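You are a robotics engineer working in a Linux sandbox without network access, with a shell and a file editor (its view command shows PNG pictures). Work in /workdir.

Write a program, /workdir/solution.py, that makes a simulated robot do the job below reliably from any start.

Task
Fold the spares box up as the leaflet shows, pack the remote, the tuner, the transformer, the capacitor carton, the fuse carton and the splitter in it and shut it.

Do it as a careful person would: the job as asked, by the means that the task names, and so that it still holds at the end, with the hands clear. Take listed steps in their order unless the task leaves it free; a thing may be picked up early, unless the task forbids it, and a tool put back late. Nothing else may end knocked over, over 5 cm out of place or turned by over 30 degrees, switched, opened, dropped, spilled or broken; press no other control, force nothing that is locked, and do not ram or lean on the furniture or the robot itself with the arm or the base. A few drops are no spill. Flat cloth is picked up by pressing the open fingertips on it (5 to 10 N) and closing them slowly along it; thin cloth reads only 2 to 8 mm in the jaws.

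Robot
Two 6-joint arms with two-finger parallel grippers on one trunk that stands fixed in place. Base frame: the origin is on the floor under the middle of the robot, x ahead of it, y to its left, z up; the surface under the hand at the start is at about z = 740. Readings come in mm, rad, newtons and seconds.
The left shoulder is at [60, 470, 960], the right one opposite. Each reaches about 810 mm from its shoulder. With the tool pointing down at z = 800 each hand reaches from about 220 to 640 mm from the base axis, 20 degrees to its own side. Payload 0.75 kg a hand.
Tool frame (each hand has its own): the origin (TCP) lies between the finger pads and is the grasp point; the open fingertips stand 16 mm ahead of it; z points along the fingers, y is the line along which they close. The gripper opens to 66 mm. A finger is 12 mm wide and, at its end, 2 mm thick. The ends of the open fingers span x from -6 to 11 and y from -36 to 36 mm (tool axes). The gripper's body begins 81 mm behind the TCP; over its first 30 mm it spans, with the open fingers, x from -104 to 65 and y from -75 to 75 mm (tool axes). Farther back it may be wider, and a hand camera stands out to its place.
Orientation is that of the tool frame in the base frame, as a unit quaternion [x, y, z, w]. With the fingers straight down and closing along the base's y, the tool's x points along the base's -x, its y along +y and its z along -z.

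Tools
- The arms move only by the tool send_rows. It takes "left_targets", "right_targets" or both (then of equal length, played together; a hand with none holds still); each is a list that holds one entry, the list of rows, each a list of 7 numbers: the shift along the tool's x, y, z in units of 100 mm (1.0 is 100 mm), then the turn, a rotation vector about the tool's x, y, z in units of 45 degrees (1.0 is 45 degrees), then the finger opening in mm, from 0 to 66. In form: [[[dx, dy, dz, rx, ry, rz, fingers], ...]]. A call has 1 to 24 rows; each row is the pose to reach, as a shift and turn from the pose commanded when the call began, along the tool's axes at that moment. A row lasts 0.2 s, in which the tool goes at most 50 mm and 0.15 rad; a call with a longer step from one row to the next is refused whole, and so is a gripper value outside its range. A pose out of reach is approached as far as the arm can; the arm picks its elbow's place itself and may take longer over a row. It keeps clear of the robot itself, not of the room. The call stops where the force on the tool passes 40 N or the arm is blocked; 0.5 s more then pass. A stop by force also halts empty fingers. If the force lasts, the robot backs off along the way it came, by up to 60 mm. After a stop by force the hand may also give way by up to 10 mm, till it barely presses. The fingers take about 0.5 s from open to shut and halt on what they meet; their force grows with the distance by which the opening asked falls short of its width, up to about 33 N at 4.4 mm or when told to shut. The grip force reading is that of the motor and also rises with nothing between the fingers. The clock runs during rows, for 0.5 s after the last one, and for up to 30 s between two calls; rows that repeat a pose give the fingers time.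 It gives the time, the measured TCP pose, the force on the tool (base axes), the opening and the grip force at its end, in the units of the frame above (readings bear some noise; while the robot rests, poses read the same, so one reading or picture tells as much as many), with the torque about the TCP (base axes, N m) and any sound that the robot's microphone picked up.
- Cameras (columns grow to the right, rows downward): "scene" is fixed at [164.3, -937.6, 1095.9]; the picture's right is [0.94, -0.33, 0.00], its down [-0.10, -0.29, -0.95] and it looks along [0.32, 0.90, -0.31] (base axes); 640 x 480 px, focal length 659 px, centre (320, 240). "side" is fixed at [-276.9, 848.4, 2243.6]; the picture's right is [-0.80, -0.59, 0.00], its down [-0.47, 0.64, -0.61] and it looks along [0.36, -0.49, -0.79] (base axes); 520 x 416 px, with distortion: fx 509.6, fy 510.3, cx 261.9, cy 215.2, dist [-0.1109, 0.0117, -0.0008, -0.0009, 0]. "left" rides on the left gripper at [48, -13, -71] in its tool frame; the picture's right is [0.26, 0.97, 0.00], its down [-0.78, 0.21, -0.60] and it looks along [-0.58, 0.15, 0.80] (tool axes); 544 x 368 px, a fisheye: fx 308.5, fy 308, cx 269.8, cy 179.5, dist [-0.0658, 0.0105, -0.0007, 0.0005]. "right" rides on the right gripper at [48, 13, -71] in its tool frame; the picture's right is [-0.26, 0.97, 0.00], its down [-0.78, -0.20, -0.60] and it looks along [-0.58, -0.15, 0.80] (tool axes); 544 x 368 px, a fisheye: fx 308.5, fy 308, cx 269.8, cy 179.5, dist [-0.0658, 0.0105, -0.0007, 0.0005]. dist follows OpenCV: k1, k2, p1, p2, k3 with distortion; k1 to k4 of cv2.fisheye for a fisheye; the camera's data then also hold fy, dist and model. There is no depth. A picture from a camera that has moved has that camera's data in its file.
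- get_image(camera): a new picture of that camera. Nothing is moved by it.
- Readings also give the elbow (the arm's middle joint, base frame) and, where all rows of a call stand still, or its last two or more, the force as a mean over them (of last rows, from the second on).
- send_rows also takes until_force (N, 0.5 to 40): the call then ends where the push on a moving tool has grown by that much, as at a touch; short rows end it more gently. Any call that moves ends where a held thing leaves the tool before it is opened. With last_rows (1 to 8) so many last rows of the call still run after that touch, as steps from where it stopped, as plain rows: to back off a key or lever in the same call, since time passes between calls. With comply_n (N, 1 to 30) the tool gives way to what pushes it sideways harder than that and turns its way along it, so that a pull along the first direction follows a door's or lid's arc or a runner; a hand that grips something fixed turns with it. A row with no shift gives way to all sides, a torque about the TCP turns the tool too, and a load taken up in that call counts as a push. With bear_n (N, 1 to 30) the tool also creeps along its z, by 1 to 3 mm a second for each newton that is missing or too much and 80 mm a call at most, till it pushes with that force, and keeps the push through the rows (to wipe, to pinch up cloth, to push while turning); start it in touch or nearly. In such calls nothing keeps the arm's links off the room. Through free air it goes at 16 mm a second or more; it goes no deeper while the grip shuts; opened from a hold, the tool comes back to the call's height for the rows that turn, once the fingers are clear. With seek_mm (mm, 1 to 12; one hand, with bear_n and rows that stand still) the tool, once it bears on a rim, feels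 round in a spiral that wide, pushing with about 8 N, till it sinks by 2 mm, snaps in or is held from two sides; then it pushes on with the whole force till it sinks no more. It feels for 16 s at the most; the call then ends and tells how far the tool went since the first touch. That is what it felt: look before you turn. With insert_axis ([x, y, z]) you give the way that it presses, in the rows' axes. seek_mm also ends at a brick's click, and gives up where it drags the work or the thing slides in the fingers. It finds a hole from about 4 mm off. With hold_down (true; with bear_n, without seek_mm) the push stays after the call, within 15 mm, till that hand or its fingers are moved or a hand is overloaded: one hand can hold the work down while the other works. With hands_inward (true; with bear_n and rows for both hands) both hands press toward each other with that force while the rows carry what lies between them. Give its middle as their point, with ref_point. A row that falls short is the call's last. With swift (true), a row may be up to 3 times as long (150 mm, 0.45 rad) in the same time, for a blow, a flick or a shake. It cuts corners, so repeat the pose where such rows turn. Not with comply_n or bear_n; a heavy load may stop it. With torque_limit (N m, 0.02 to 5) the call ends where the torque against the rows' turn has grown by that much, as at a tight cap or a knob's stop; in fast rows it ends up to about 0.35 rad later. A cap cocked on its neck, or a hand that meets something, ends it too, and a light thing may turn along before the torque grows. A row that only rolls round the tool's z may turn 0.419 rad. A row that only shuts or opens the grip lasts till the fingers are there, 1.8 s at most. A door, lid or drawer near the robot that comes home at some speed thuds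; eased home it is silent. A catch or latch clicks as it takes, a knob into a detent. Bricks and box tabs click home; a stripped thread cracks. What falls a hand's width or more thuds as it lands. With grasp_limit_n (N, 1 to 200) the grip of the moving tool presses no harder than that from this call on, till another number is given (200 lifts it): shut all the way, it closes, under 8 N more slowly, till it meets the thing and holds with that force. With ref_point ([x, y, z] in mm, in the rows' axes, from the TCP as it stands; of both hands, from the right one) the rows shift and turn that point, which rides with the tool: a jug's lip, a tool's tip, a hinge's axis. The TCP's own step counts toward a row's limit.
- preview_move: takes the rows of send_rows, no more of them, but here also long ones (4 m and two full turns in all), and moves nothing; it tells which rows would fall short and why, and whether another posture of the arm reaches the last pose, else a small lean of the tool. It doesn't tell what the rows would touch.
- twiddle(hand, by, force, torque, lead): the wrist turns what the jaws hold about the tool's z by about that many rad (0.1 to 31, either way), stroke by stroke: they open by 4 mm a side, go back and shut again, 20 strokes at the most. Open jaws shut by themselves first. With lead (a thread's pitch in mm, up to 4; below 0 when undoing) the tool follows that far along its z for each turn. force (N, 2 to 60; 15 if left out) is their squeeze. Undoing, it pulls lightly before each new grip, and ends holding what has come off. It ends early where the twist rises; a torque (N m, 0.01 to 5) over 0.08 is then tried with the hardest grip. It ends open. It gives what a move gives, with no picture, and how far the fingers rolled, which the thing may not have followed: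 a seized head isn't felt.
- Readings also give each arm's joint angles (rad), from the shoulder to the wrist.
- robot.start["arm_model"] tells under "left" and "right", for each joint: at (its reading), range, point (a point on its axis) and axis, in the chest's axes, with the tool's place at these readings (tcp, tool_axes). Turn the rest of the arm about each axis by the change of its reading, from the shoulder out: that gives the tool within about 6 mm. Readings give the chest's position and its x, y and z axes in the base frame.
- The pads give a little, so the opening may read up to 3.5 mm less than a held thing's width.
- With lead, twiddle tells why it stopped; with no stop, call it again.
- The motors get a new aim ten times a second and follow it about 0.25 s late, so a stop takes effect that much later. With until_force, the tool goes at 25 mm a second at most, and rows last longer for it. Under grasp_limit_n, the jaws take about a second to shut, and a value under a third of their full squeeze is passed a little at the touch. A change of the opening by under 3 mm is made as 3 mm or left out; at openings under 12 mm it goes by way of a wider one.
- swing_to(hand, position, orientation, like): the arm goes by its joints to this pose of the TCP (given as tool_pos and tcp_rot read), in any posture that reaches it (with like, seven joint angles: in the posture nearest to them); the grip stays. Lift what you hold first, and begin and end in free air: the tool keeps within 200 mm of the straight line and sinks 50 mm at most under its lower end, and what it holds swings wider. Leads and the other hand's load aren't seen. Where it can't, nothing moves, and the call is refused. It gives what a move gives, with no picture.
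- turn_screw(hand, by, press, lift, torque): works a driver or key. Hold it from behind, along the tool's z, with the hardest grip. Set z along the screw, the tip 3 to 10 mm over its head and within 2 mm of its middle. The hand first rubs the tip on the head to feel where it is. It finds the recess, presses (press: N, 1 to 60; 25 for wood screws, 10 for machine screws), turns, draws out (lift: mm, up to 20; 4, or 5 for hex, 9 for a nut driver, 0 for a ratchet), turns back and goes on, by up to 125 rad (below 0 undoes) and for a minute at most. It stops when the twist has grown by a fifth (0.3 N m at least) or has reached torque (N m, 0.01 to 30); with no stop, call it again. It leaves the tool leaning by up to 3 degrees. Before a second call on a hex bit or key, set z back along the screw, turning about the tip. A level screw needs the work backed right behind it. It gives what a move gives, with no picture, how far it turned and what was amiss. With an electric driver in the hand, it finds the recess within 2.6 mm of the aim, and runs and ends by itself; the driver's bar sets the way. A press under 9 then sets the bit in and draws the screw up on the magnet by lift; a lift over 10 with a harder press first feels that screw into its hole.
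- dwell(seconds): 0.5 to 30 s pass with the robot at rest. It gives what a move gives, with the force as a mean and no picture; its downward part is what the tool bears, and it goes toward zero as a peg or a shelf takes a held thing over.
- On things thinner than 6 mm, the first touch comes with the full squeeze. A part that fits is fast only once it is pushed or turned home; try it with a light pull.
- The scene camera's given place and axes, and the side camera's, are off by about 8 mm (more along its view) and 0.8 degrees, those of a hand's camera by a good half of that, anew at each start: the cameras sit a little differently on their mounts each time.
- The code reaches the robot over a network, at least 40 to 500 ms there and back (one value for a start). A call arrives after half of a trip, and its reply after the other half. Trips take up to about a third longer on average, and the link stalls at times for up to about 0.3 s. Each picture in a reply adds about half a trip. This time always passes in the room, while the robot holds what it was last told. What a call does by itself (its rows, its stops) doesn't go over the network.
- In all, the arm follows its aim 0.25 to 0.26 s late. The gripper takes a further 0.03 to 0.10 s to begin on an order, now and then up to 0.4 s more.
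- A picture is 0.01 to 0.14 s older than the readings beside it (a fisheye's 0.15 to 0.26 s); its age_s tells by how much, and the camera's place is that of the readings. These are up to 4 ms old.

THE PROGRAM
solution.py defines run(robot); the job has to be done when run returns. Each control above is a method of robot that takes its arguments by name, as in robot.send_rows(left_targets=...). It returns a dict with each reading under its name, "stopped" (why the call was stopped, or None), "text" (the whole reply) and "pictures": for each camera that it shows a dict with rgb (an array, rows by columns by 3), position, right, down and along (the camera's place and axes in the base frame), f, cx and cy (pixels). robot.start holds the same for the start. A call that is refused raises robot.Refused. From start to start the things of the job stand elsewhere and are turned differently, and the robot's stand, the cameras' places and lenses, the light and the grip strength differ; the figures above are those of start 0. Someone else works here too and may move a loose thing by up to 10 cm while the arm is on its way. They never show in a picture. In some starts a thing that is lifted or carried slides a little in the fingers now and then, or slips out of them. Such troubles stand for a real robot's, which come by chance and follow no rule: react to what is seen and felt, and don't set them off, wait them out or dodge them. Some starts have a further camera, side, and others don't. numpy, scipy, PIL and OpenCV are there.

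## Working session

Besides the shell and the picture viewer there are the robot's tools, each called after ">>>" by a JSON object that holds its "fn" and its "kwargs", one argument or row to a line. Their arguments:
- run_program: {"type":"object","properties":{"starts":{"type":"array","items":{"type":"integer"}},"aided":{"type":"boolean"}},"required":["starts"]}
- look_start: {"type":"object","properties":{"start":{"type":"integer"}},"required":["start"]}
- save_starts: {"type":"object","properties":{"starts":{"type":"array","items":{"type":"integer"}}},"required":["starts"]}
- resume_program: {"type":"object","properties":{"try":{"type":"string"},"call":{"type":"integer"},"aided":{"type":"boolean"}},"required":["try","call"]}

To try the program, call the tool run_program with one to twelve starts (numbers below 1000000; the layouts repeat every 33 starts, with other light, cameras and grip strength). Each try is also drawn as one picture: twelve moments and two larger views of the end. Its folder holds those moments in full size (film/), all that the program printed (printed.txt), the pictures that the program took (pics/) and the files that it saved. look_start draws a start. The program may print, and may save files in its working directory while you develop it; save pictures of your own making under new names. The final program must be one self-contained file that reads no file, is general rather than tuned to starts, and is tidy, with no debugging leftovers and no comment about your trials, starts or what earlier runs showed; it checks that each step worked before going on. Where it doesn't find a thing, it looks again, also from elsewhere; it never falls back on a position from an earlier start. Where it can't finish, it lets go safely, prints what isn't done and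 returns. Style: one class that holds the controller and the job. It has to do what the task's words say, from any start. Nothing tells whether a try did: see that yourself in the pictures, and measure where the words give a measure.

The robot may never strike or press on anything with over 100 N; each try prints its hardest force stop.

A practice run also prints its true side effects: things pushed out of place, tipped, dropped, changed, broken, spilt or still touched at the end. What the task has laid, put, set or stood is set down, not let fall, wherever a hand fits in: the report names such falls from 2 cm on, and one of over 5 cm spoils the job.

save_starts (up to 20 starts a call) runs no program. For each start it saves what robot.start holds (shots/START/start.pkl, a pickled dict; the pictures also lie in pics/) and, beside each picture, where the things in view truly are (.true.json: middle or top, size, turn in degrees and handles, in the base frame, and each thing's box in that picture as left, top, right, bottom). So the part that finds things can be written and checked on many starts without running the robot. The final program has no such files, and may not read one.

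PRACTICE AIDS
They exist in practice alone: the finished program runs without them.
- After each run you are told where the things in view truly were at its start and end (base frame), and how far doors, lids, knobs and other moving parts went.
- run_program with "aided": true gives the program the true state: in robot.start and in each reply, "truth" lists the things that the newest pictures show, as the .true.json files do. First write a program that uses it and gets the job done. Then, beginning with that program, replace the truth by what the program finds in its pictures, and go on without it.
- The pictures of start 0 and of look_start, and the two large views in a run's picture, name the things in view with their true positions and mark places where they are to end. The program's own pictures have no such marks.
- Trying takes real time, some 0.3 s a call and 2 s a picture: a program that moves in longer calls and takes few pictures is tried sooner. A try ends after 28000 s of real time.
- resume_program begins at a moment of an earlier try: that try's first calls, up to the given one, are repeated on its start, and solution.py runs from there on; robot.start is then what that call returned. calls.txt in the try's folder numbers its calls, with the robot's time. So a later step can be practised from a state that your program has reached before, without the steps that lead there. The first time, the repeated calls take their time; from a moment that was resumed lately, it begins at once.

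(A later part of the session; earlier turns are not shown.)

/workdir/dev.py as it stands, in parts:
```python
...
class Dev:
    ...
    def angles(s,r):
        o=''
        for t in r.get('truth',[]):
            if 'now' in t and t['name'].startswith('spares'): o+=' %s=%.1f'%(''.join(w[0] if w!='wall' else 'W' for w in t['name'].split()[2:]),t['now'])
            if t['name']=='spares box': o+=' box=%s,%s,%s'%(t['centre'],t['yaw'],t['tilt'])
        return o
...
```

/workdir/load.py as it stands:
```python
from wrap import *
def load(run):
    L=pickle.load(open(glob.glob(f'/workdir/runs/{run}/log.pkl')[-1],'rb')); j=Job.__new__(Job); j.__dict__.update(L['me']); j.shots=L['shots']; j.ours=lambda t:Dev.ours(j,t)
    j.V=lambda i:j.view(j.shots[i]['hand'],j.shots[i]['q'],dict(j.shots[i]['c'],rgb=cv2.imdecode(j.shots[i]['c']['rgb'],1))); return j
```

```bash
cd /workdir && ./lg 047_start0; echo; ./lg 047_start2
```

```text
1 m l (-60,499,292) e(0,-1,2) g65 r (-60,-300,287) e(0,0,-3) g65
2 m l (-62,301,263) e(-2,1,3) g65
5 m l (-81,250,192) e(-1,0,2) g65
8 m l (98,569,269) e(-2,-1,-1) g65
11 m l (40,560,311) e(0,0,1) g65
14 m l (-109,600,272) e(1,0,2) g65
17 m l (99,588,301) e(-1,-2,1) g65
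20 m l (8,310,182) e(-2,0,2) g65
23 m l (58,90,163) e(-2,0,3) g65
26 m l (-81,230,153) e(-1,0,3) g65
29 m l (-62,500,291) e(-2,0,1) g65
30 m r (-62,-101,259) e(-2,-1,-1) g65
33 m r (-83,-51,188) e(-3,-1,-2) g65
36 m r (100,-372,265) e(0,-2,-5) g65
39 m r (41,-359,308) e(1,1,-2) g65
42 m r (-111,-400,267) e(-1,0,-3) g65
45 m r (100,-388,299) e(0,2,-1) g65
48 m r (8,-108,177) e(-2,2,-3) g65
51 m r (58,109,160) e(-2,-1,0) g65
54 m r (-82,-29,148) e(-2,1,-2) g65
57 m r (-61,-298,287) e(-1,2,-3) g65
57 share 0.81 (388,-51,-6) mat 244.0 -488.0 484.0 foot 628.0 rem(392,400,-84) e2 tun(412,-428,21) e4 tra(596,376,36) e3 cap(436,-328,-90) e4 fus(548,-456,-69) e5 spl(320,-320,15) e0
58 KEPT survey t=128
58 . capacitor carton 1.5 right
59 m r (-26,-357,289) e(0,2,1) g65
60 m r (80,-294,148) e(-1,0,-2) g65
62 . capacitor carton 1.5 right
63 m r (77,-273,58) e(-3,1,-1) g58
64 m r (78,-272,37) e(-3,2,-2) g58
65 m r (80,-273,3) e(0,1,-1) g58
66 m r (80,-273,2) e(-1,0,-2) g34
67 m r (82,-272,48) e(1,2,-1) g34
68 m r (82,-273,65) e(2,0,0) g34
69 m r (81,-272,65) e(2,1,0) g34
70 m r (81,-273,64) e(3,1,0) g34
71 m r (79,-273,17) e(1,0,1) g34
72 m r (75,-276,3) e(-4,-2,0) g34
73 m r (76,-275,2) e(-3,-1,-2) g44
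74 m r (80,-274,69) e(1,0,0) g44
75 m r (80,-273,69) e(2,0,0) g44
76 m r (7,-291,218) e(4,-1,-2) g65
77 KEPT clear t=162
78 m l (-3,191,228) e(-3,1,3) g65 r (2,-189,223) e(2,1,-2) g65
82 LOOK drag 0.82 (388,-52,-6) err [0.1 -0.3 -0.1]
83 m l (-1,199,93) e(-1,-1,3) g0 r (0,-41,88) e(0,-1,-2) g0
84 m l (-2,199,19) e(-2,-1,3) g0 r (-1,-39,15) e(-1,1,-1) g0
85 m l (-3,201,1) e(-3,1,-1) g0 r (-2,-43,1) e(-2,-3,-2) g0
86 m l (7,206,2) e(7,6,-1) g0 r (-11,-38,1) e(-11,2,-2) g0
87 m l (2,201,87) e(2,1,-3) g0 r (2,-45,89) e(2,-5,-1) g0
88 m l (1,193,225) e(1,3,0) g65 r (2,-194,224) e(2,-4,-1) g65
92 LOOK drag 0.83 (390,-51,-6) err [1.1 -1.2 -0.5]
93 m l (0,201,92) e(0,1,2) g0 r (-1,-43,92) e(-1,-3,2) g0
94 m l (0,201,16) e(0,1,0) g0 r (-1,-42,17) e(-1,-2,1) g0
95 m l (-4,204,1) e(-4,4,-1) g0 r (-3,-43,0) e(-3,-3,-3) g0
96 m l (8,207,2) e(8,7,-1) g0 r (-8,-37,1) e(-8,3,-1) g0
97 m l (0,201,88) e(0,1,-2) g0 r (4,-43,89) e(4,-3,-1) g0
98 m l (0,192,223) e(0,2,-2) g65 r (1,-192,224) e(1,-2,-1) g65
102 LOOK drag 0.82 (391,-51,-5) err [0.7 -1.5 0.2]
103 m l (0,199,91) e(0,-1,1) g0 r (0,-38,88) e(0,2,-2) g0
104 m l (1,199,15) e(1,-1,-1) g0 r (-1,-40,15) e(-1,0,-1) g0
105 m l (-4,201,2) e(-4,1,-1) g0 r (-4,-43,0) e(-4,-3,-3) g0
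106 m l (6,207,2) e(6,7,-1) g0 r (-9,-37,0) e(-9,3,-2) g0
107 m l (-1,201,88) e(-1,1,-2) g0 r (6,-42,91) e(6,-2,1) g0
108 m l (-1,192,224) e(-1,2,-1) g65 r (5,-193,224) e(5,-3,-1) g65
112 LOOK drag 0.80 (393,-51,-4) err [1.3 -1.5 -0.2]
113 KEPT drag t=216
114 m l (-140,1,91) e(-3,1,1) g0 r (175,-2,88) e(5,-2,-2) g65
115 m l (-139,0,18) e(-2,0,2) g0 r (176,0,15) e(5,0,2) g65
116 m l (-142,5,2) e(-5,5,-1) g0 r (170,-1,-2) e(-1,-1,-2) g65
117 m r (164,-3,-2) e(0,-3,-2) g65
118 m r (115,-7,165) e(3,-7,-1) g65
120 m r (163,-4,15) e(-1,-4,-5) g65
121 m r (177,-1,14) e(1,-1,-1) g65
122 m l (-138,0,90) e(-1,0,0) g0 r (177,-1,88) e(1,-1,-2) g65
123 m l (1,194,223) e(1,4,-2) g65 r (-1,-191,223) e(-1,-1,-2) g65
127 LOOK first 0.81 (391,-47,-5) err [0.5 0.4 0.3] *ns=?/10
128 KEPT first t=245
129 m l (-171,50,92) e(0,0,2) g65 r (-3,-67,89) e(-3,-2,-1) g0
130 m l (-172,49,14) e(-1,-1,1) g65 r (-2,-67,14) e(-2,-2,-2) g0
131 m l (-169,48,12) e(2,-2,12) g64 r (-4,-67,0) e(-4,-2,-2) g0
132 m l (-137,57,14) e(19,7,-1) g65 r (-5,-67,1) e(-5,-2,-2) g0
132 . 40.1 -18.3 0.0
133 m l (-136,52,28) e(0,2,-3) g65 r (-4,-68,0) e(-5,-2,-2) g0
133 . 70 1.4 0.5
134 m l (-113,53,35) e(2,3,-2) g65 r (-4,-67,1) e(-5,-2,-2) g0
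134 . 95 -2.1 0.0
135 m l (-97,54,31) e(2,4,-3) g65 r (-4,-67,1) e(-5,-2,-2) g0
135 . 120 -3.5 0.0
136 m l (-90,54,25) e(1,4,-4) g65 r (-4,-67,1) e(-5,-2,-2) g0
136 . 135 -3.7 0.0
137 m l (-83,56,15) e(2,6,-6) g65 r (-4,-67,1) e(-5,-2,-2) g0
137 . 150 -5.9 0.0
139 m l (-134,53,41) e(1,3,-4) g65 r (-4,-67,1) e(-4,-2,-2) g0
140 m l (-132,52,87) e(3,2,-3) g65 r (1,-62,91) e(1,3,1) g0
141 m l (2,194,225) e(2,4,0) g65 r (2,-190,224) e(2,0,-1) g65
145 LOOK near side 0.71 (392,-50,-5) err [0.1 -0.4 -0.6] *ns=?/88 *nfe=?/-18 *nbe=?/-17
146 KEPT near side t=280
147 m l (-117,27,86) e(0,2,-4) g40 r (136,0,91) e(-1,0,1) g0
148 m l (-115,26,35) e(2,1,-2) g40 r (138,3,19) e(1,3,3) g0
149 m l (-119,26,24) e(-1,1,0) g40 r (133,-2,-1) e(-4,-2,-3) g0
150 m l (-118,25,24) e(0,0,0) g0
151 m l (-58,26,155) e(2,1,-3) g0
153 m r (135,0,89) e(-2,0,-1) g0
154 m l (-116,24,24) e(1,-1,0) g0
155 m l (-117,25,23) e(1,0,-1) g30
156 m l (-118,26,90) e(-1,1,0) g30
157 m l (2,191,222) e(2,1,-3) g65 r (1,-193,223) e(1,-3,-2) g65
161 LOOK crease far 0.71 (390,-51,-5) err [-0.2 -0.8 -0. ] *fs=?/1
162 KEPT crease far t=312
163 m l (1,201,89) e(1,1,-1) g0 r (-1,-40,89) e(-1,0,-1) g0
164 m l (0,201,16) e(0,1,0) g0 r (-2,-40,16) e(-2,0,0) g0
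165 m l (-1,205,2) e(-1,5,-1) g0 r (-2,-45,1) e(-2,-5,-2) g0
166 m l (7,207,2) e(7,7,-1) g0 r (-9,-40,0) e(-9,0,-2) g0
167 m l (-1,201,87) e(-1,1,-3) g0 r (2,-42,90) e(2,-2,0) g0
168 m l (-1,192,223) e(-1,2,-2) g65 r (1,-192,224) e(1,-2,-1) g65
172 LOOK far side 0.70 (391,-51,-5) err [0.3 -1.5 -0.5] nbe=1/-16
173 m r (172,-53,88) e(0,-3,-2) g65 l (-2,66,89) e(-2,1,-1) g0
174 m r (174,-53,12) e(2,-3,-1) g65 l (-3,65,13) e(-3,0,-3) g0
175 m r (172,-49,0) e(0,1,0) g65 l (-4,67,1) e(-4,2,-2) g0
176 m r (157,-61,9) e(5,-11,-6) g65 l (-6,63,2) e(-6,-2,-1) g0
176 . 40 4.7 7.9
177 m r (156,-61,9) e(5,-11,-6) g65 l (-4,65,2) e(-6,-4,-1) g0
177 . 40 2.3 8.8
178 m r (108,-33,29) e(-24,17,-2) g65 l (-4,66,1) e(-7,-5,-2) g0
178 . 70 -21.2 0.4
179 m r (110,-49,37) e(-2,1,0) g65 l (-3,67,1) e(-6,-5,-1) g0
179 . 95 -2.4 0.0
180 m r (98,-50,34) e(-1,0,0) g65 l (-4,67,1) e(-7,-5,-1) g0
180 . 120 -0.2 0.0
181 m r (91,-50,29) e(0,0,0) g65 l (-4,67,1) e(-7,-4,-2) g0
181 . 135 0.3 0.2
182 m r (79,-50,17) e(-6,0,-4) g65 l (-4,67,1) e(-7,-4,-2) g0
182 . 150 -4.9 0.0
184 m r (136,-51,46) e(1,-1,1) g65 l (-3,66,1) e(-3,1,-1) g0
185 m l (1,64,91) e(1,-1,1) g0 r (134,-50,89) e(-1,0,-1) g65
186 m l (1,193,227) e(1,3,2) g65 r (0,-192,224) e(0,-2,-1) g65
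190 LOOK far side 0.49 (385,-52,-9) err [4.4 0.9 1. ] *fs=?/64 *ffe=0/-16 *fbe=?/-12
191 m l (1,199,91) e(1,-1,1) g0 r (-2,-40,91) e(-2,0,1) g0
192 m l (2,199,16) e(2,-1,1) g0 r (-2,-41,15) e(-2,-1,0) g0
193 m l (-4,202,2) e(-4,2,-1) g0 r (-3,-44,1) e(-3,-4,-2) g0
194 m l (6,208,3) e(6,8,0) g0 r (-9,-36,1) e(-9,4,-1) g0
195 m l (-1,203,89) e(-1,3,-1) g0 r (4,-42,92) e(4,-2,2) g0
196 m l (0,193,224) e(0,3,-1) g65 r (1,-191,225) e(1,-1,0) g65
200 LOOK far side 0.51 (395,-51,-6) err [8.9 -1.9 1.1]
201 m l (-2,202,91) e(-2,2,1) g0 r (0,-40,91) e(0,0,1) g0
202 m l (-1,201,17) e(-1,1,2) g0 r (1,-39,17) e(1,1,2) g0
203 m l (-4,203,2) e(-4,3,-1) g0 r (-2,-43,1) e(-2,-3,-2) g0
204 m l (9,207,2) e(9,7,-1) g0 r (-6,-39,1) e(-6,1,-2) g0
205 m l (-1,201,87) e(-1,1,-3) g0 r (2,-41,91) e(2,-1,1) g0
206 m l (1,192,221) e(1,2,-4) g65 r (1,-192,225) e(1,-2,0) g65
210 LOOK far side 0.52 (393,-52,-6) err [7.6 -1.8 1.1]
211 m l (1,200,89) e(1,0,-1) g0 r (-1,-41,91) e(-1,-1,1) g0
212 m l (0,201,16) e(0,1,0) g0 r (-1,-39,15) e(-1,1,-1) g0
213 m l (-2,202,2) e(-2,2,-1) g0 r (-4,-44,0) e(-4,-4,-2) g0
214 m l (7,206,2) e(7,6,0) g0 r (-8,-40,1) e(-8,0,-2) g0
215 m l (2,200,88) e(2,0,-2) g0 r (3,-42,89) e(3,-2,-1) g0
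216 m l (0,192,222) e(0,2,-3) g65 r (1,-193,225) e(1,-3,0) g65
220 LOOK far side 0.51 (393,-52,-6) err [6.4 -2.4 0.4]
221 KEPT far side t=410

1 m l (-58,499,293) e(2,-1,3) g66 r (-62,-302,287) e(-2,-2,-3) g66
2 m l (-58,300,264) e(2,0,4) g66
5 m l (-79,251,192) e(1,1,2) g66
8 m l (101,566,272) e(1,-4,2) g66
11 m l (41,559,313) e(1,-1,3) g66
14 m l (-109,599,272) e(1,-1,2) g66
17 m l (100,586,303) e(0,-4,3) g66
20 m l (11,309,185) e(1,-1,5) g66
23 m l (57,88,165) e(-3,-2,5) g66
26 m l (-81,229,154) e(-1,-1,4) g66
29 m l (-59,499,290) e(1,-1,0) g66
30 m r (-64,-103,259) e(-4,-3,-1) g66
33 m r (-83,-52,185) e(-3,-2,-5) g66
36 m r (99,-370,267) e(-1,0,-3) g66
39 m r (38,-360,307) e(-2,0,-3) g66
42 m r (-111,-400,265) e(-1,0,-5) g66
45 m r (99,-389,297) e(-1,1,-3) g66
48 m r (6,-110,177) e(-4,0,-3) g66
51 m r (57,109,156) e(-3,-1,-4) g66
54 m r (-82,-31,146) e(-2,-1,-4) g66
57 m r (-63,-300,287) e(-3,0,-3) g66
57 share 0.88 (381,-217,-7) mat 152.0 -636.0 336.0 foot 576.0 rem(396,228,-6) e2 tun(456,-604,72) e5 tra(532,148,-54) e3 cap(264,-508,0) e3 fus(348,-464,69) e3 spl(356,-548,54) e4
58 KEPT survey t=125
58 . remote 1.2 left
59 m l (-127,602,296) e(2,0,6) g66
60 m l (-66,443,155) e(-1,0,5) g66
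62 . remote 1.2 left
63 m l (-37,439,64) e(0,-5,5) g66
64 m l (-36,440,44) e(1,-5,5) g66
65 m l (-38,445,6) e(-1,1,2) g66
66 m l (-39,447,5) e(-1,3,1) g40
67 m l (-40,447,48) e(-3,3,-1) g40
68 m l (-41,448,62) e(-4,4,-3) g40
69 !! stopped in row 3 (left hand): the held thing left the tool; the commanded pose is now the measured one stopped in row 3 (left hand): the held thing left the tool; the commanded pose is
69 FAILED clear stopped in row 3 (left hand): the held thing left the tool; the commanded pose is now the measured one
```

```bash
cd /workdir && cat ops.py | head -120; cat reach2.py
```

```text
from dev2 import *
rad=np.radians
def hand(h,lx=0,ly=0):
    """closing along X, camera toward the own shoulder; lean ly along the arm's heading, then lx toward +X"""
    return Ry(-rad(lx))@tool(90*SG[h],ly)
def outer(R,sx,g=66): return (9.3,g/2*np.sign(R[0,1]*sx),16)
TIP=(9.3,0,16)
def drag(d,x,y,yaw,F=6):
    RL,RR=hand('left',0,10),hand('right',0,10)
    def P(z,f=0): return dict(left=W([0,230,z],RL,0,[0,0,-f],TIP),right=W([0,-40,z],RR,0,[0,0,-f],TIP))
    d.run(**P(60)); d.run(**P(15),learn=True); d.run(**P(2.6,F),v=5)
    d.bo=np.array([x,y,740.]); d.bR=Rz(rad(yaw))
    d.run(**P(2.6,F),v=8,tag='drag'); d.run(**P(70)); d.pic('scene')
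def plank(d,sx,y,N,top,under=0):
    """side sx is held down, the opposite edge is lifted"""
    h,o=('right','left') if sx>0 else ('left','right'); ty={'left':30,'right':35}
    RH=hand(h,0,ty[h]); RO=hand(o,5*sx,ty[o]); a=outer(RO,-sx)
    def lift(psi,r=281,z=0,n=N,fz=0):
        T=Ry(sx*rad(psi)); return W(np.array([sx*116.5,y,1.3])+T@[-sx*r,0,z-1.3],Ry(sx*rad(psi)*.5)@RO,66,T@[sx*n,0,-fz],a)
    hold=lambda z,f=0:W([sx*137,y,z],RH,0,[0,0,-f],TIP)
    d.run(**{h:hold(70),o:lift(0,287,70,0)}); d.run(**{h:hold(15),o:lift(0,287,15,0)},learn=True)
    d.run(**{h:hold(2.6,18),o:lift(0,286,under,0,4*(under==0))},v=5,tag='down')
    d.run(**{o:[lift(0,281,under,0,4*(under==0)),lift(0,281,under,N,4*(under==0))]},v=4,tag='engage')
    up=[lift(p,z=under) for p in (0,1,3,6,*np.arange(12,top+1,6))]
    d.run(**{o:up},v=35,tag='up'); d.pic('scene',False)
    d.call('dwell',seconds=3)
    d.run(**{o:up[::-1][1:-1]+[lift(.5,287,under,0)]},v=35,tag='lower')
    d.run(**{h:hold(70),o:lift(0,290,70,0)}); d.pic('scene')
U=np.arange(0,61,1.)
def finger(g,side=0):
    """points on the long edges of one finger (side +-1 in tool y) or of both"""
    return np.array([[x,s*y,16-u] for s in ((side,) if side else (1,-1)) for u in U for x in (-.5-.21*u,9.3+.35*u) for y in (g/2+.09*u,g/2+2.07+.42*u)])
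def touch(R,P,at,tip,n,plane,up,edge):
    """shift tip (the place of tool point `at`) along n till the finger points below the edge just touch the plane"""
    Q=(P-at)@R.T+tip; m=Q@up<=edge
    return tip+n*(plane-(Q[m]@n).min())
def hold(d,h,x,y,z=2.6,F=0,ty=30): return W([x,y,z],hand(h,0,ty),0,[0,0,-F],TIP)
def bend(d,h,o,hd,path,groups,f,fmax,tol=2.5,tag='bend'):
    """path(angle, force) is followed group by group; the force adapts to the lag, the holder pushes back and tracks the box"""
    p0=d.tip(o,hd.at); bo=d.bo.copy()
    for G in groups:
        for i in range(4):
            ws=[path(t,f) for t in (G if i==0 else G[-1:])]
            hs=[W(hd.p-d.bR.T@(d.bo-bo),hd.R,hd.g,hd.F-w.F*[1,1,0],hd.at) for w in ws]
            d.run(**{h:ws,o:hs},v=10,quiet=True)
            sh_=(d.tip(o,hd.at)+d.bR.T@(d.bo-bo)-p0)*[1,1,0]; n=unit(path(G[-1],1).F)
            lag=n@(ws[-1].p+sh_-d.bR.T@(d.bo-bo)-d.tip(h,ws[-1].at)); d.bo=bo+d.bR@sh_
            d.say(d.n0+len(d.log)-1,tag,G[-1],'f %.1f lag %.1f'%(f,lag),'tip',d.tip(h,ws[-1].at),'shift',sh_,d.last['stopped'] or '')
            k=1/(n[2]**2/1.5+(1-n[2]**2)/.45); f0=f; f=float(np.clip(f+.8*k*lag,0,fmax))
            if lag<tol or f0>=fmax: break
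    return f
def side(d,sx,a0,top=150,secs=8):
    h,o=('right','left') if sx>0 else ('left','right'); y=-50*sx
    R=hand(h,-5*sx,35 if sx>0 else 20); a=outer(R,sx); P=finger(66,np.sign(a[1])); H=np.array([sx*116.5,y,1.3])
    def arc(th,f=0,gap=0):
        t=rad(th); u=np.array([sx*np.cos(t),0,np.sin(t)]); n=np.array([sx*np.sin(t),0,-np.cos(t)])
        if th<=100:
            e=H+48*u+1.3*n; dz=min(np.interp(th,[60,100],[16,11]),e[2]); p=e-[sx*(dz*np.tan(rad(10))-gap),0,dz]; N=-n if th>65 else unit(-n-np.interp(th,[20,70],[5,0])*u)
        else: p=H+37*u+1.3*n; N=unit(-n-[0,0,np.interp(th,[125,145],[0,1])])
        return W(p,R,66,N*f,a)
    out=lambda z:W([sx*171,y,z],R,66,at=a); hd=hold(d,o,0,-y*1.3,F=24)
    d.run(**{h:out(70),o:hold(d,o,0,-y*1.3,70)}); d.run(**{h:out(15),o:hold(d,o,0,-y*1.3,15)},learn=True)
    d.run(**{h:out(0),o:hd},v=5,tag='down')
    f=bend(d,h,o,hd,arc,[(a0,a0,20,30,40),(55,70),(85,95),(108,120),(135,)],6,12)
    bend(d,h,o,hd,arc,[(top,)],f+3,22,1); d.pic('scene',False)
    d.call('dwell',seconds=secs); d.pic('scene',False)
    d.run(**{h:[arc(t) for t in (130,110,95)]+[W([sx*135,y,45],R,66,at=a),W([sx*135,y,80],R,66,at=a)],o:hold(d,o,0,-y*1.3,F=15)},v=12,tag='back')
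    d.run(**{o:hold(d,o,0,-y*1.3,80)}); d.pic('scene')
def ear(d,sx,sy,top,secs=3,a0=-25):
    h='left' if sy>0 else 'right'; o='left' if sy<0 else 'right'; H=np.array([sx*116.5,sy*88.3,0]); r=46 if sy<0 else 43
    def arc(ph,f=0,gap=0,dz=0):
        R=Ry(sx*rad(np.interp(ph,[30,130],[4,-4])))@tool(SG[h]*(90-sx*.25*max(ph,0)),np.interp(ph,[0,90],[34,20]) if sx>0 else 15); a=outer(R,sx); a=(0,a[1],16); P=finger(66,np.sign(a[1]))
        t=rad(ph); u=np.array([-sx*np.sin(t),sy*np.cos(t),0]); n=np.array([sx*np.cos(t),sy*np.sin(t),0]); z=14+9*max(0,np.sin(t))
        return W(touch(R,P,a,H+r*u+[0,0,z],n,H@n+1.3+gap,np.array([0,0,1.]),40)+[0,0,dz],R,66,-n*f,a)
    hd=lambda z,F=0:hold(d,o,-sx*25,-sy*70,z,F)
    d.run(**{h:arc(a0,0,12,65),o:hd(80)}); d.run(**{h:arc(a0,0,8),o:hd(15)},learn=True,v=12); d.run(**{o:hd(2.6,18)},v=5)
    bend(d,h,o,hd(2.6,18),arc,[(a0,-15,0,15,30,45),(60,75,90,105),(120,135),(top,)],1.5,4,tag='ear'); d.pic('scene',False)
    d.call('dwell',seconds=secs)
    d.run(**{h:[arc(top-20),arc(top-45),arc(top-70),arc(top-70,0,4,60)],o:hd(2.6,15)},v=12,tag='back'); d.run(**{o:hd(80)}); d.pic('scene')
def shift(d,x,y,yaw,F=7):
    def P(z,f=0): return dict(left=hold(d,'left',0,200,z,f,15),right=hold(d,'right',0,-40,z,f,15))
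    d.run(**P(80)); d.run(**P(15),learn=True); d.run(**P(2.6,F),v=5)
    d.bo=np.array([x,y,740.]); d.bR=Rz(rad(yaw))
    d.run(**P(2.6,F),v=8,tag='drag'); d.run(**P(80)); d.pic('scene')
def pitch(d,sy,top=36,secs=3):
    """wall sy is held down, the tray is lifted by its near side"""
    h,o=('left','right') if sy<0 else ('right','left'); H=np.array([0,sy*91.6,1.3]); R=hand(h,4,38)
    def P(psi,g=0,dz=0):
        T=Rx(-sy*rad(psi)); return W(H+T@(np.array([-119,-sy*5,24])-H)+[0,0,dz],T@R,g)
    hd=lambda z,F=0:hold(d,o,20,sy*112,z,F,35)
    d.run(**{h:W(None,None,40),o:W(None,None,0)})
    d.run(**{h:P(0,40,65),o:hd(85)}); d.run(**{h:P(0,40),o:hd(15)},learn=True,v=15)
    d.run(**{h:P(0),o:hd(2.6,18)},v=5,hold=2,tag='grip')
    up=[P(p) for p in np.linspace(0,top,5)[1:]]
    d.run(**{h:up},v=15,tag='pitch'); d.pic('scene',False); d.call('dwell',seconds=secs)
    d.run(**{o:hd(85)}); d.run(**{h:up[::-1][1:]+[P(0)]},v=15); d.run(**{h:P(0,30)},hold=2); d.run(**{h:P(0,30,65)}); d.pic('scene')
def roll(d,r=30,a0=15):
    h='right'; H=np.array([0,-91.6,1.3]); hd=lambda z,F=0:hold(d,'left',0,50,z,F,35)
    def arc(th,rho,g,ty,r,gap=0,f=0,fg=None):
        """front wall at th, rolled by rho; the inner finger touches the inner wall's outside r from its hinge"""
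        R=Rx(rad(ty))@tool(0); dr=lambda a:np.array([0,-np.cos(rad(a)),np.sin(rad(a))]); u=dr(th+rho); n=dr(th+rho-90)
        c=H+48.1*dr(th)+6.6*dr(th+min(rho*.8,90))+r*u+(1.3+gap)*n
        return W(c,R,g if fg is None else fg,-n*f,(4.4,g/2+(2.07 if th+rho<180 else 0),16))
    d.run(left=hd(85),right=W([0,-215,90],Rx(rad(35))@tool(0),0)); d.run(left=hd(15),right=W([0,-205,10],None,0),learn=True)
    d.run(left=hd(2.6,24),v=5)
    d.run(right=[W([0,-178,6],None,0)]+[arc(t,5,0,35,33,2,1) for t in (25,40,55,70)],v=12,tag='raise')
    d.run(right=[arc(70+i*4,5+i,11*i,35-2*i,34,0,1+i*.6) for i in range(1,6)],v=12,tag='over'); d.pic('scene',False)
    G=lambda p:np.interp(p,[90,120,135,150],[54,46,38,29]); TY=lambda p:np.interp(p,[90,150],[25,2])
    path=lambda p,f:arc(90,p,G(p),TY(p),np.interp(p,[40,150],[35,30]),0,f); f=5
    for gr in ((15,30),(45,60),(75,90),(105,120),(135,150)):
        f=bend(d,h,'left',hd(2.6,24),path,[gr],f,14,tag='roll')
    R=tool(0); d.run(left=hd(2.6,10),right=[W([0,-81,20],R,22)],v=4,hold=2,tag='pinch')
    d.run(right=[W([0,-82,10],R,24,[0,0,-3])],v=4,hold=2,tag='pinch'); lock(d)
def lock(d):
    hd=lambda z,F=0:hold(d,'left',0,50,z,F,35); P=lambda ty,g,y=-85,z=11,fz=0:W([0,y,z],Rx(rad(ty))@tool(0),g,[0,0,fz])
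    d.run(left=hd(2.6,24),right=P(0,0),hold=3,tag='p')
    for ty in (7,-7,8,-8):
        r=d.run(right=P(ty,0),w=.04,hold=3,tag='rot')
        if 'click' in r.get('heard',''): break
    d.run(right=P(0,40),hold=3); d.run(right=P(0,40,z=90),left=hd(85)); d.pic('scene')
from reach import *
def wing(k,sx,slant,flip,b,top=150):
    hinge, along, inward = lid_frame(b,0)
    def corner(angle, grip, distance):
        outward = sx * X * cos(angle) + inward * sin(angle)
        return way(hinge + (136 + distance) * along + 112 * sx * X + (27 + distance / 8) * outward, axes(-along * cos(slant) - outward * sin(slant), flip*np.cross(along, sx * outward)), grip)
    k.fold_by_grip(corner,top,0)
for sx in (-1,1):
  for flip in (1,-1):
    print('sx',sx,'flip',flip,'  b=41: slant 14 20 28 | b=50 | b=41,turn -15')
    for x in (350,390,430):
        for y in (-120,-70,-20): print('%d %-6d'%(x,y),' | '.join(' '.join(test(lambda k:wing(k,sx,g,flip,b),(x,y,t)) for g in (14,20,28)) for b,t in ((41,0),(50,0),(41,-15),(34,0))))
```

View /workdir/runs/047_start2/film.png

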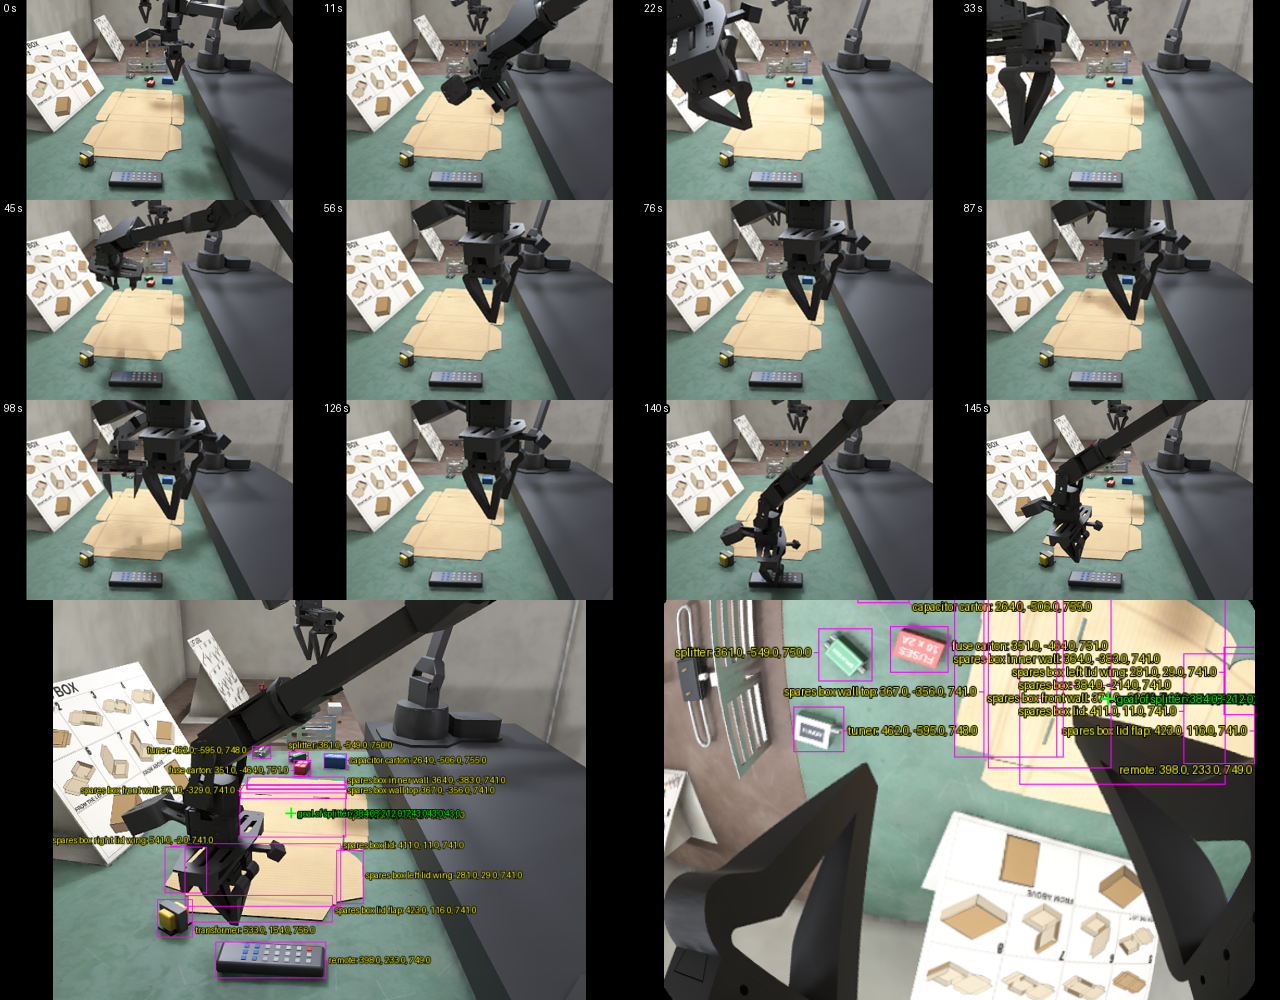

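```bash
cd /workdir && python - <<'E'
from load import *
j=load('047_start0')
for i,s in enumerate(j.shots):
    if 17<i<31: print(i,s['n'],s['hand'],s['tag'],[k.replace('spares box','')+('=%.0f'%t['now'] if 'now' in t else '') for k,t in s['truth'].items()])
E
grep -n "def pic" -A14 dev2.py dev.py | head -50; ls runs/047_start0 runs/047_start0/pics | head -30
```

```text
18 62 right clear ['', 'remote', ' inside', 'tuner', 'transformer', 'capacitor carton', 'fuse carton', 'splitter', ' inner wall=0', 'reflector screen', ' wall top=-0', ' right front ear=-0', ' front wall=-0', 'valve carton', ' left front ear=-0', ' lid flap=0']
19 80 left drag ['', 'remote', ' inside', 'tuner', 'transformer', 'capacitor carton', 'fuse carton', 'splitter', ' inner wall=0', ' wall top=-0', ' lid=0', ' front wall=-0', ' back wall=-0', ' left lid wing=0', ' right lid wing=0', ' lid flap=0']
20 81 right drag ['', 'remote', ' inside', 'tuner', 'transformer', 'capacitor carton', 'fuse carton', 'splitter', ' inner wall=0', ' wall top=-0', ' lid=0', ' front wall=-0', ' back wall=-0', ' left lid wing=0', ' right lid wing=0', ' lid flap=0']
21 90 left drag ['', 'remote', ' inside', 'tuner', 'transformer', 'capacitor carton', 'fuse carton', 'splitter', ' inner wall=-0', ' lid=0', ' wall top=-0', ' back wall=0', ' front wall=0', ' left lid wing=0', ' right front ear=0', ' left back ear=0']
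22 91 right drag ['', 'remote', ' inside', 'tuner', 'transformer', 'capacitor carton', 'fuse carton', 'splitter', ' inner wall=-0', ' lid=0', ' wall top=-0', ' back wall=0', ' front wall=0', ' left lid wing=0', ' right front ear=0', ' left back ear=0']
23 100 left drag ['', 'remote', ' inside', 'tuner', 'transformer', 'capacitor carton', 'fuse carton', 'splitter', ' lid=-0', ' inner wall=-0', ' wall top=-0', ' back wall=0', ' front wall=0', ' left lid wing=0', ' left back ear=0', ' right front ear=0']
24 101 right drag ['', 'remote', ' inside', 'tuner', 'transformer', 'capacitor carton', 'fuse carton', 'splitter', ' lid=-0', ' inner wall=-0', ' wall top=-0', ' back wall=0', ' front wall=0', ' left lid wing=0', ' left back ear=0', ' right front ear=0']
25 110 left drag ['', 'remote', ' inside', 'tuner', 'transformer', 'capacitor carton', 'fuse carton', 'splitter', ' inner wall=-0', ' lid=-0', ' wall top=-0', ' back wall=0', ' front wall=0', ' left lid wing=0', ' left back ear=0', ' right front ear=0']
26 111 right drag ['', 'remote', ' inside', 'tuner', 'transformer', 'capacitor carton', 'fuse carton', 'splitter', ' inner wall=-0', ' lid=-0', ' wall top=-0', ' back wall=0', ' front wall=0', ' left lid wing=0', ' left back ear=0', ' right front ear=0']
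27 125 left first ['', 'remote', ' inside', 'tuner', 'transformer', 'capacitor carton', 'fuse carton', 'splitter', ' inner wall=-0', ' lid=-0', ' wall top=-0', ' back wall=0', ' front wall=0', ' left lid wing=1', ' right lid wing=0', ' lid flap=0']
28 126 right first ['', 'remote', ' inside', 'tuner', 'transformer', 'capacitor carton', 'fuse carton', 'splitter', ' inner wall=-0', ' lid=-0', ' wall top=-0', ' back wall=0', ' front wall=0', ' right lid wing=0', ' left lid wing=1', ' lid flap=0']
29 143 left near side ['', 'remote', ' inside', 'tuner', 'transformer', 'capacitor carton', 'fuse carton', 'splitter', ' inner wall=-0', ' lid=-0', ' wall top=-0', ' front wall=0', ' back wall=0', ' left lid wing=1', ' right lid wing=0', ' lid flap=0']
30 144 right near side ['', 'remote', ' inside', 'tuner', 'transformer', 'capacitor carton', 'fuse carton', 'splitter', ' inner wall=-0', ' lid=-0', ' wall top=-0', ' front wall=0', ' back wall=0', ' left lid wing=1', ' right lid wing=0', ' lid flap=0']
dev2.py:39:    def pic(s,cam,upd=True):
dev2.py-40-        c=super().pic(cam)
dev2.py-41-        if upd: s.box(s.log[-1][2])
dev2.py-42-        return c
dev2.py-43-    def true(s,h,q=None):
dev2.py-44-        p,R=fk(h,(s.q[h] if q is None else q)+s.cal[h][0]); return p+s.cal[h][1],R
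dev2.py-45-    def tip(s,h,at=(4.4,0,16)):
dev2.py-46-        p,R=s.true(h); return s.bR.T@(p+R@at-s.bo)
dev2.py-47-    def inv(s,h,p,R):
dev2.py-48-        q=ik(h,p-s.cal[h][1],R)
dev2.py-49-        if q is None: raise ValueError('reach %s %s'%(h,p))
dev2.py-50-        q=q-s.cal[h][0]
dev2.py-51-        if (q<LO).any() or (q>HI).any(): raise ValueError('limit %s %s %s'%(h,p,q.round(2).tolist()))
dev2.py-52-        if q[4]<.2: s.say('SINGULAR',h,q.round(2).tolist())
dev2.py-53-        return q
--
dev.py:26:    def pic(s,cam):
dev.py-27-        r=s.call('get_image',camera=cam); r['pictures'][cam]['q']=s.q.copy()
dev.py-28-        for t in r.get('truth',[]): s.truth[t['name']]=t
dev.py-29-        s.say(len(s.log)-1,'pic',cam,s.angles(r)); return r['pictures'][cam]
dev.py-30-    def angles(s,r):
dev.py-31-        o=''
dev.py-32-        for t in r.get('truth',[]):
dev.py-33-            if 'now' in t and t['name'].startswith('spares'): o+=' %s=%.1f'%(''.join(w[0] if w!='wall' else 'W' for w in t['name'].split()[2:]),t['now'])
dev.py-34-            if t['name']=='spares box': o+=' box=%s,%s,%s'%(t['centre'],t['yaw'],t['tilt'])
dev.py-35-        return o
dev.py-36-    def go(s,paths,v=30,w=0.14,hold=0,tag='',**kw):
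dev.py-37-        """paths: hand -> list of (p,R[,grip]); the same number of points for both hands"""
dev.py-38-        n=len(next(iter(paths.values()))); rows={h:[] for h in paths}; cur={h:(*s.cmd[h],s.g[h]) for h in paths}
dev.py-39-        for i in range(n):
dev.py-40-            nx={}
runs/047_start0:
calls.txt
film
film.png
log.pkl
log.txt
pics
printed.txt
solution.py

runs/047_start0/pics:
000_left.json
000_left.png
000_right.json
000_right.png
000_scene.json
000_scene.png
000_side.json
000_side.png
005_left.json
005_left.png
009_left.json
009_left.png
013_left.json
013_left.png
017_left.json
017_left.png
021_left.json
021_left.png
025_left.json
```

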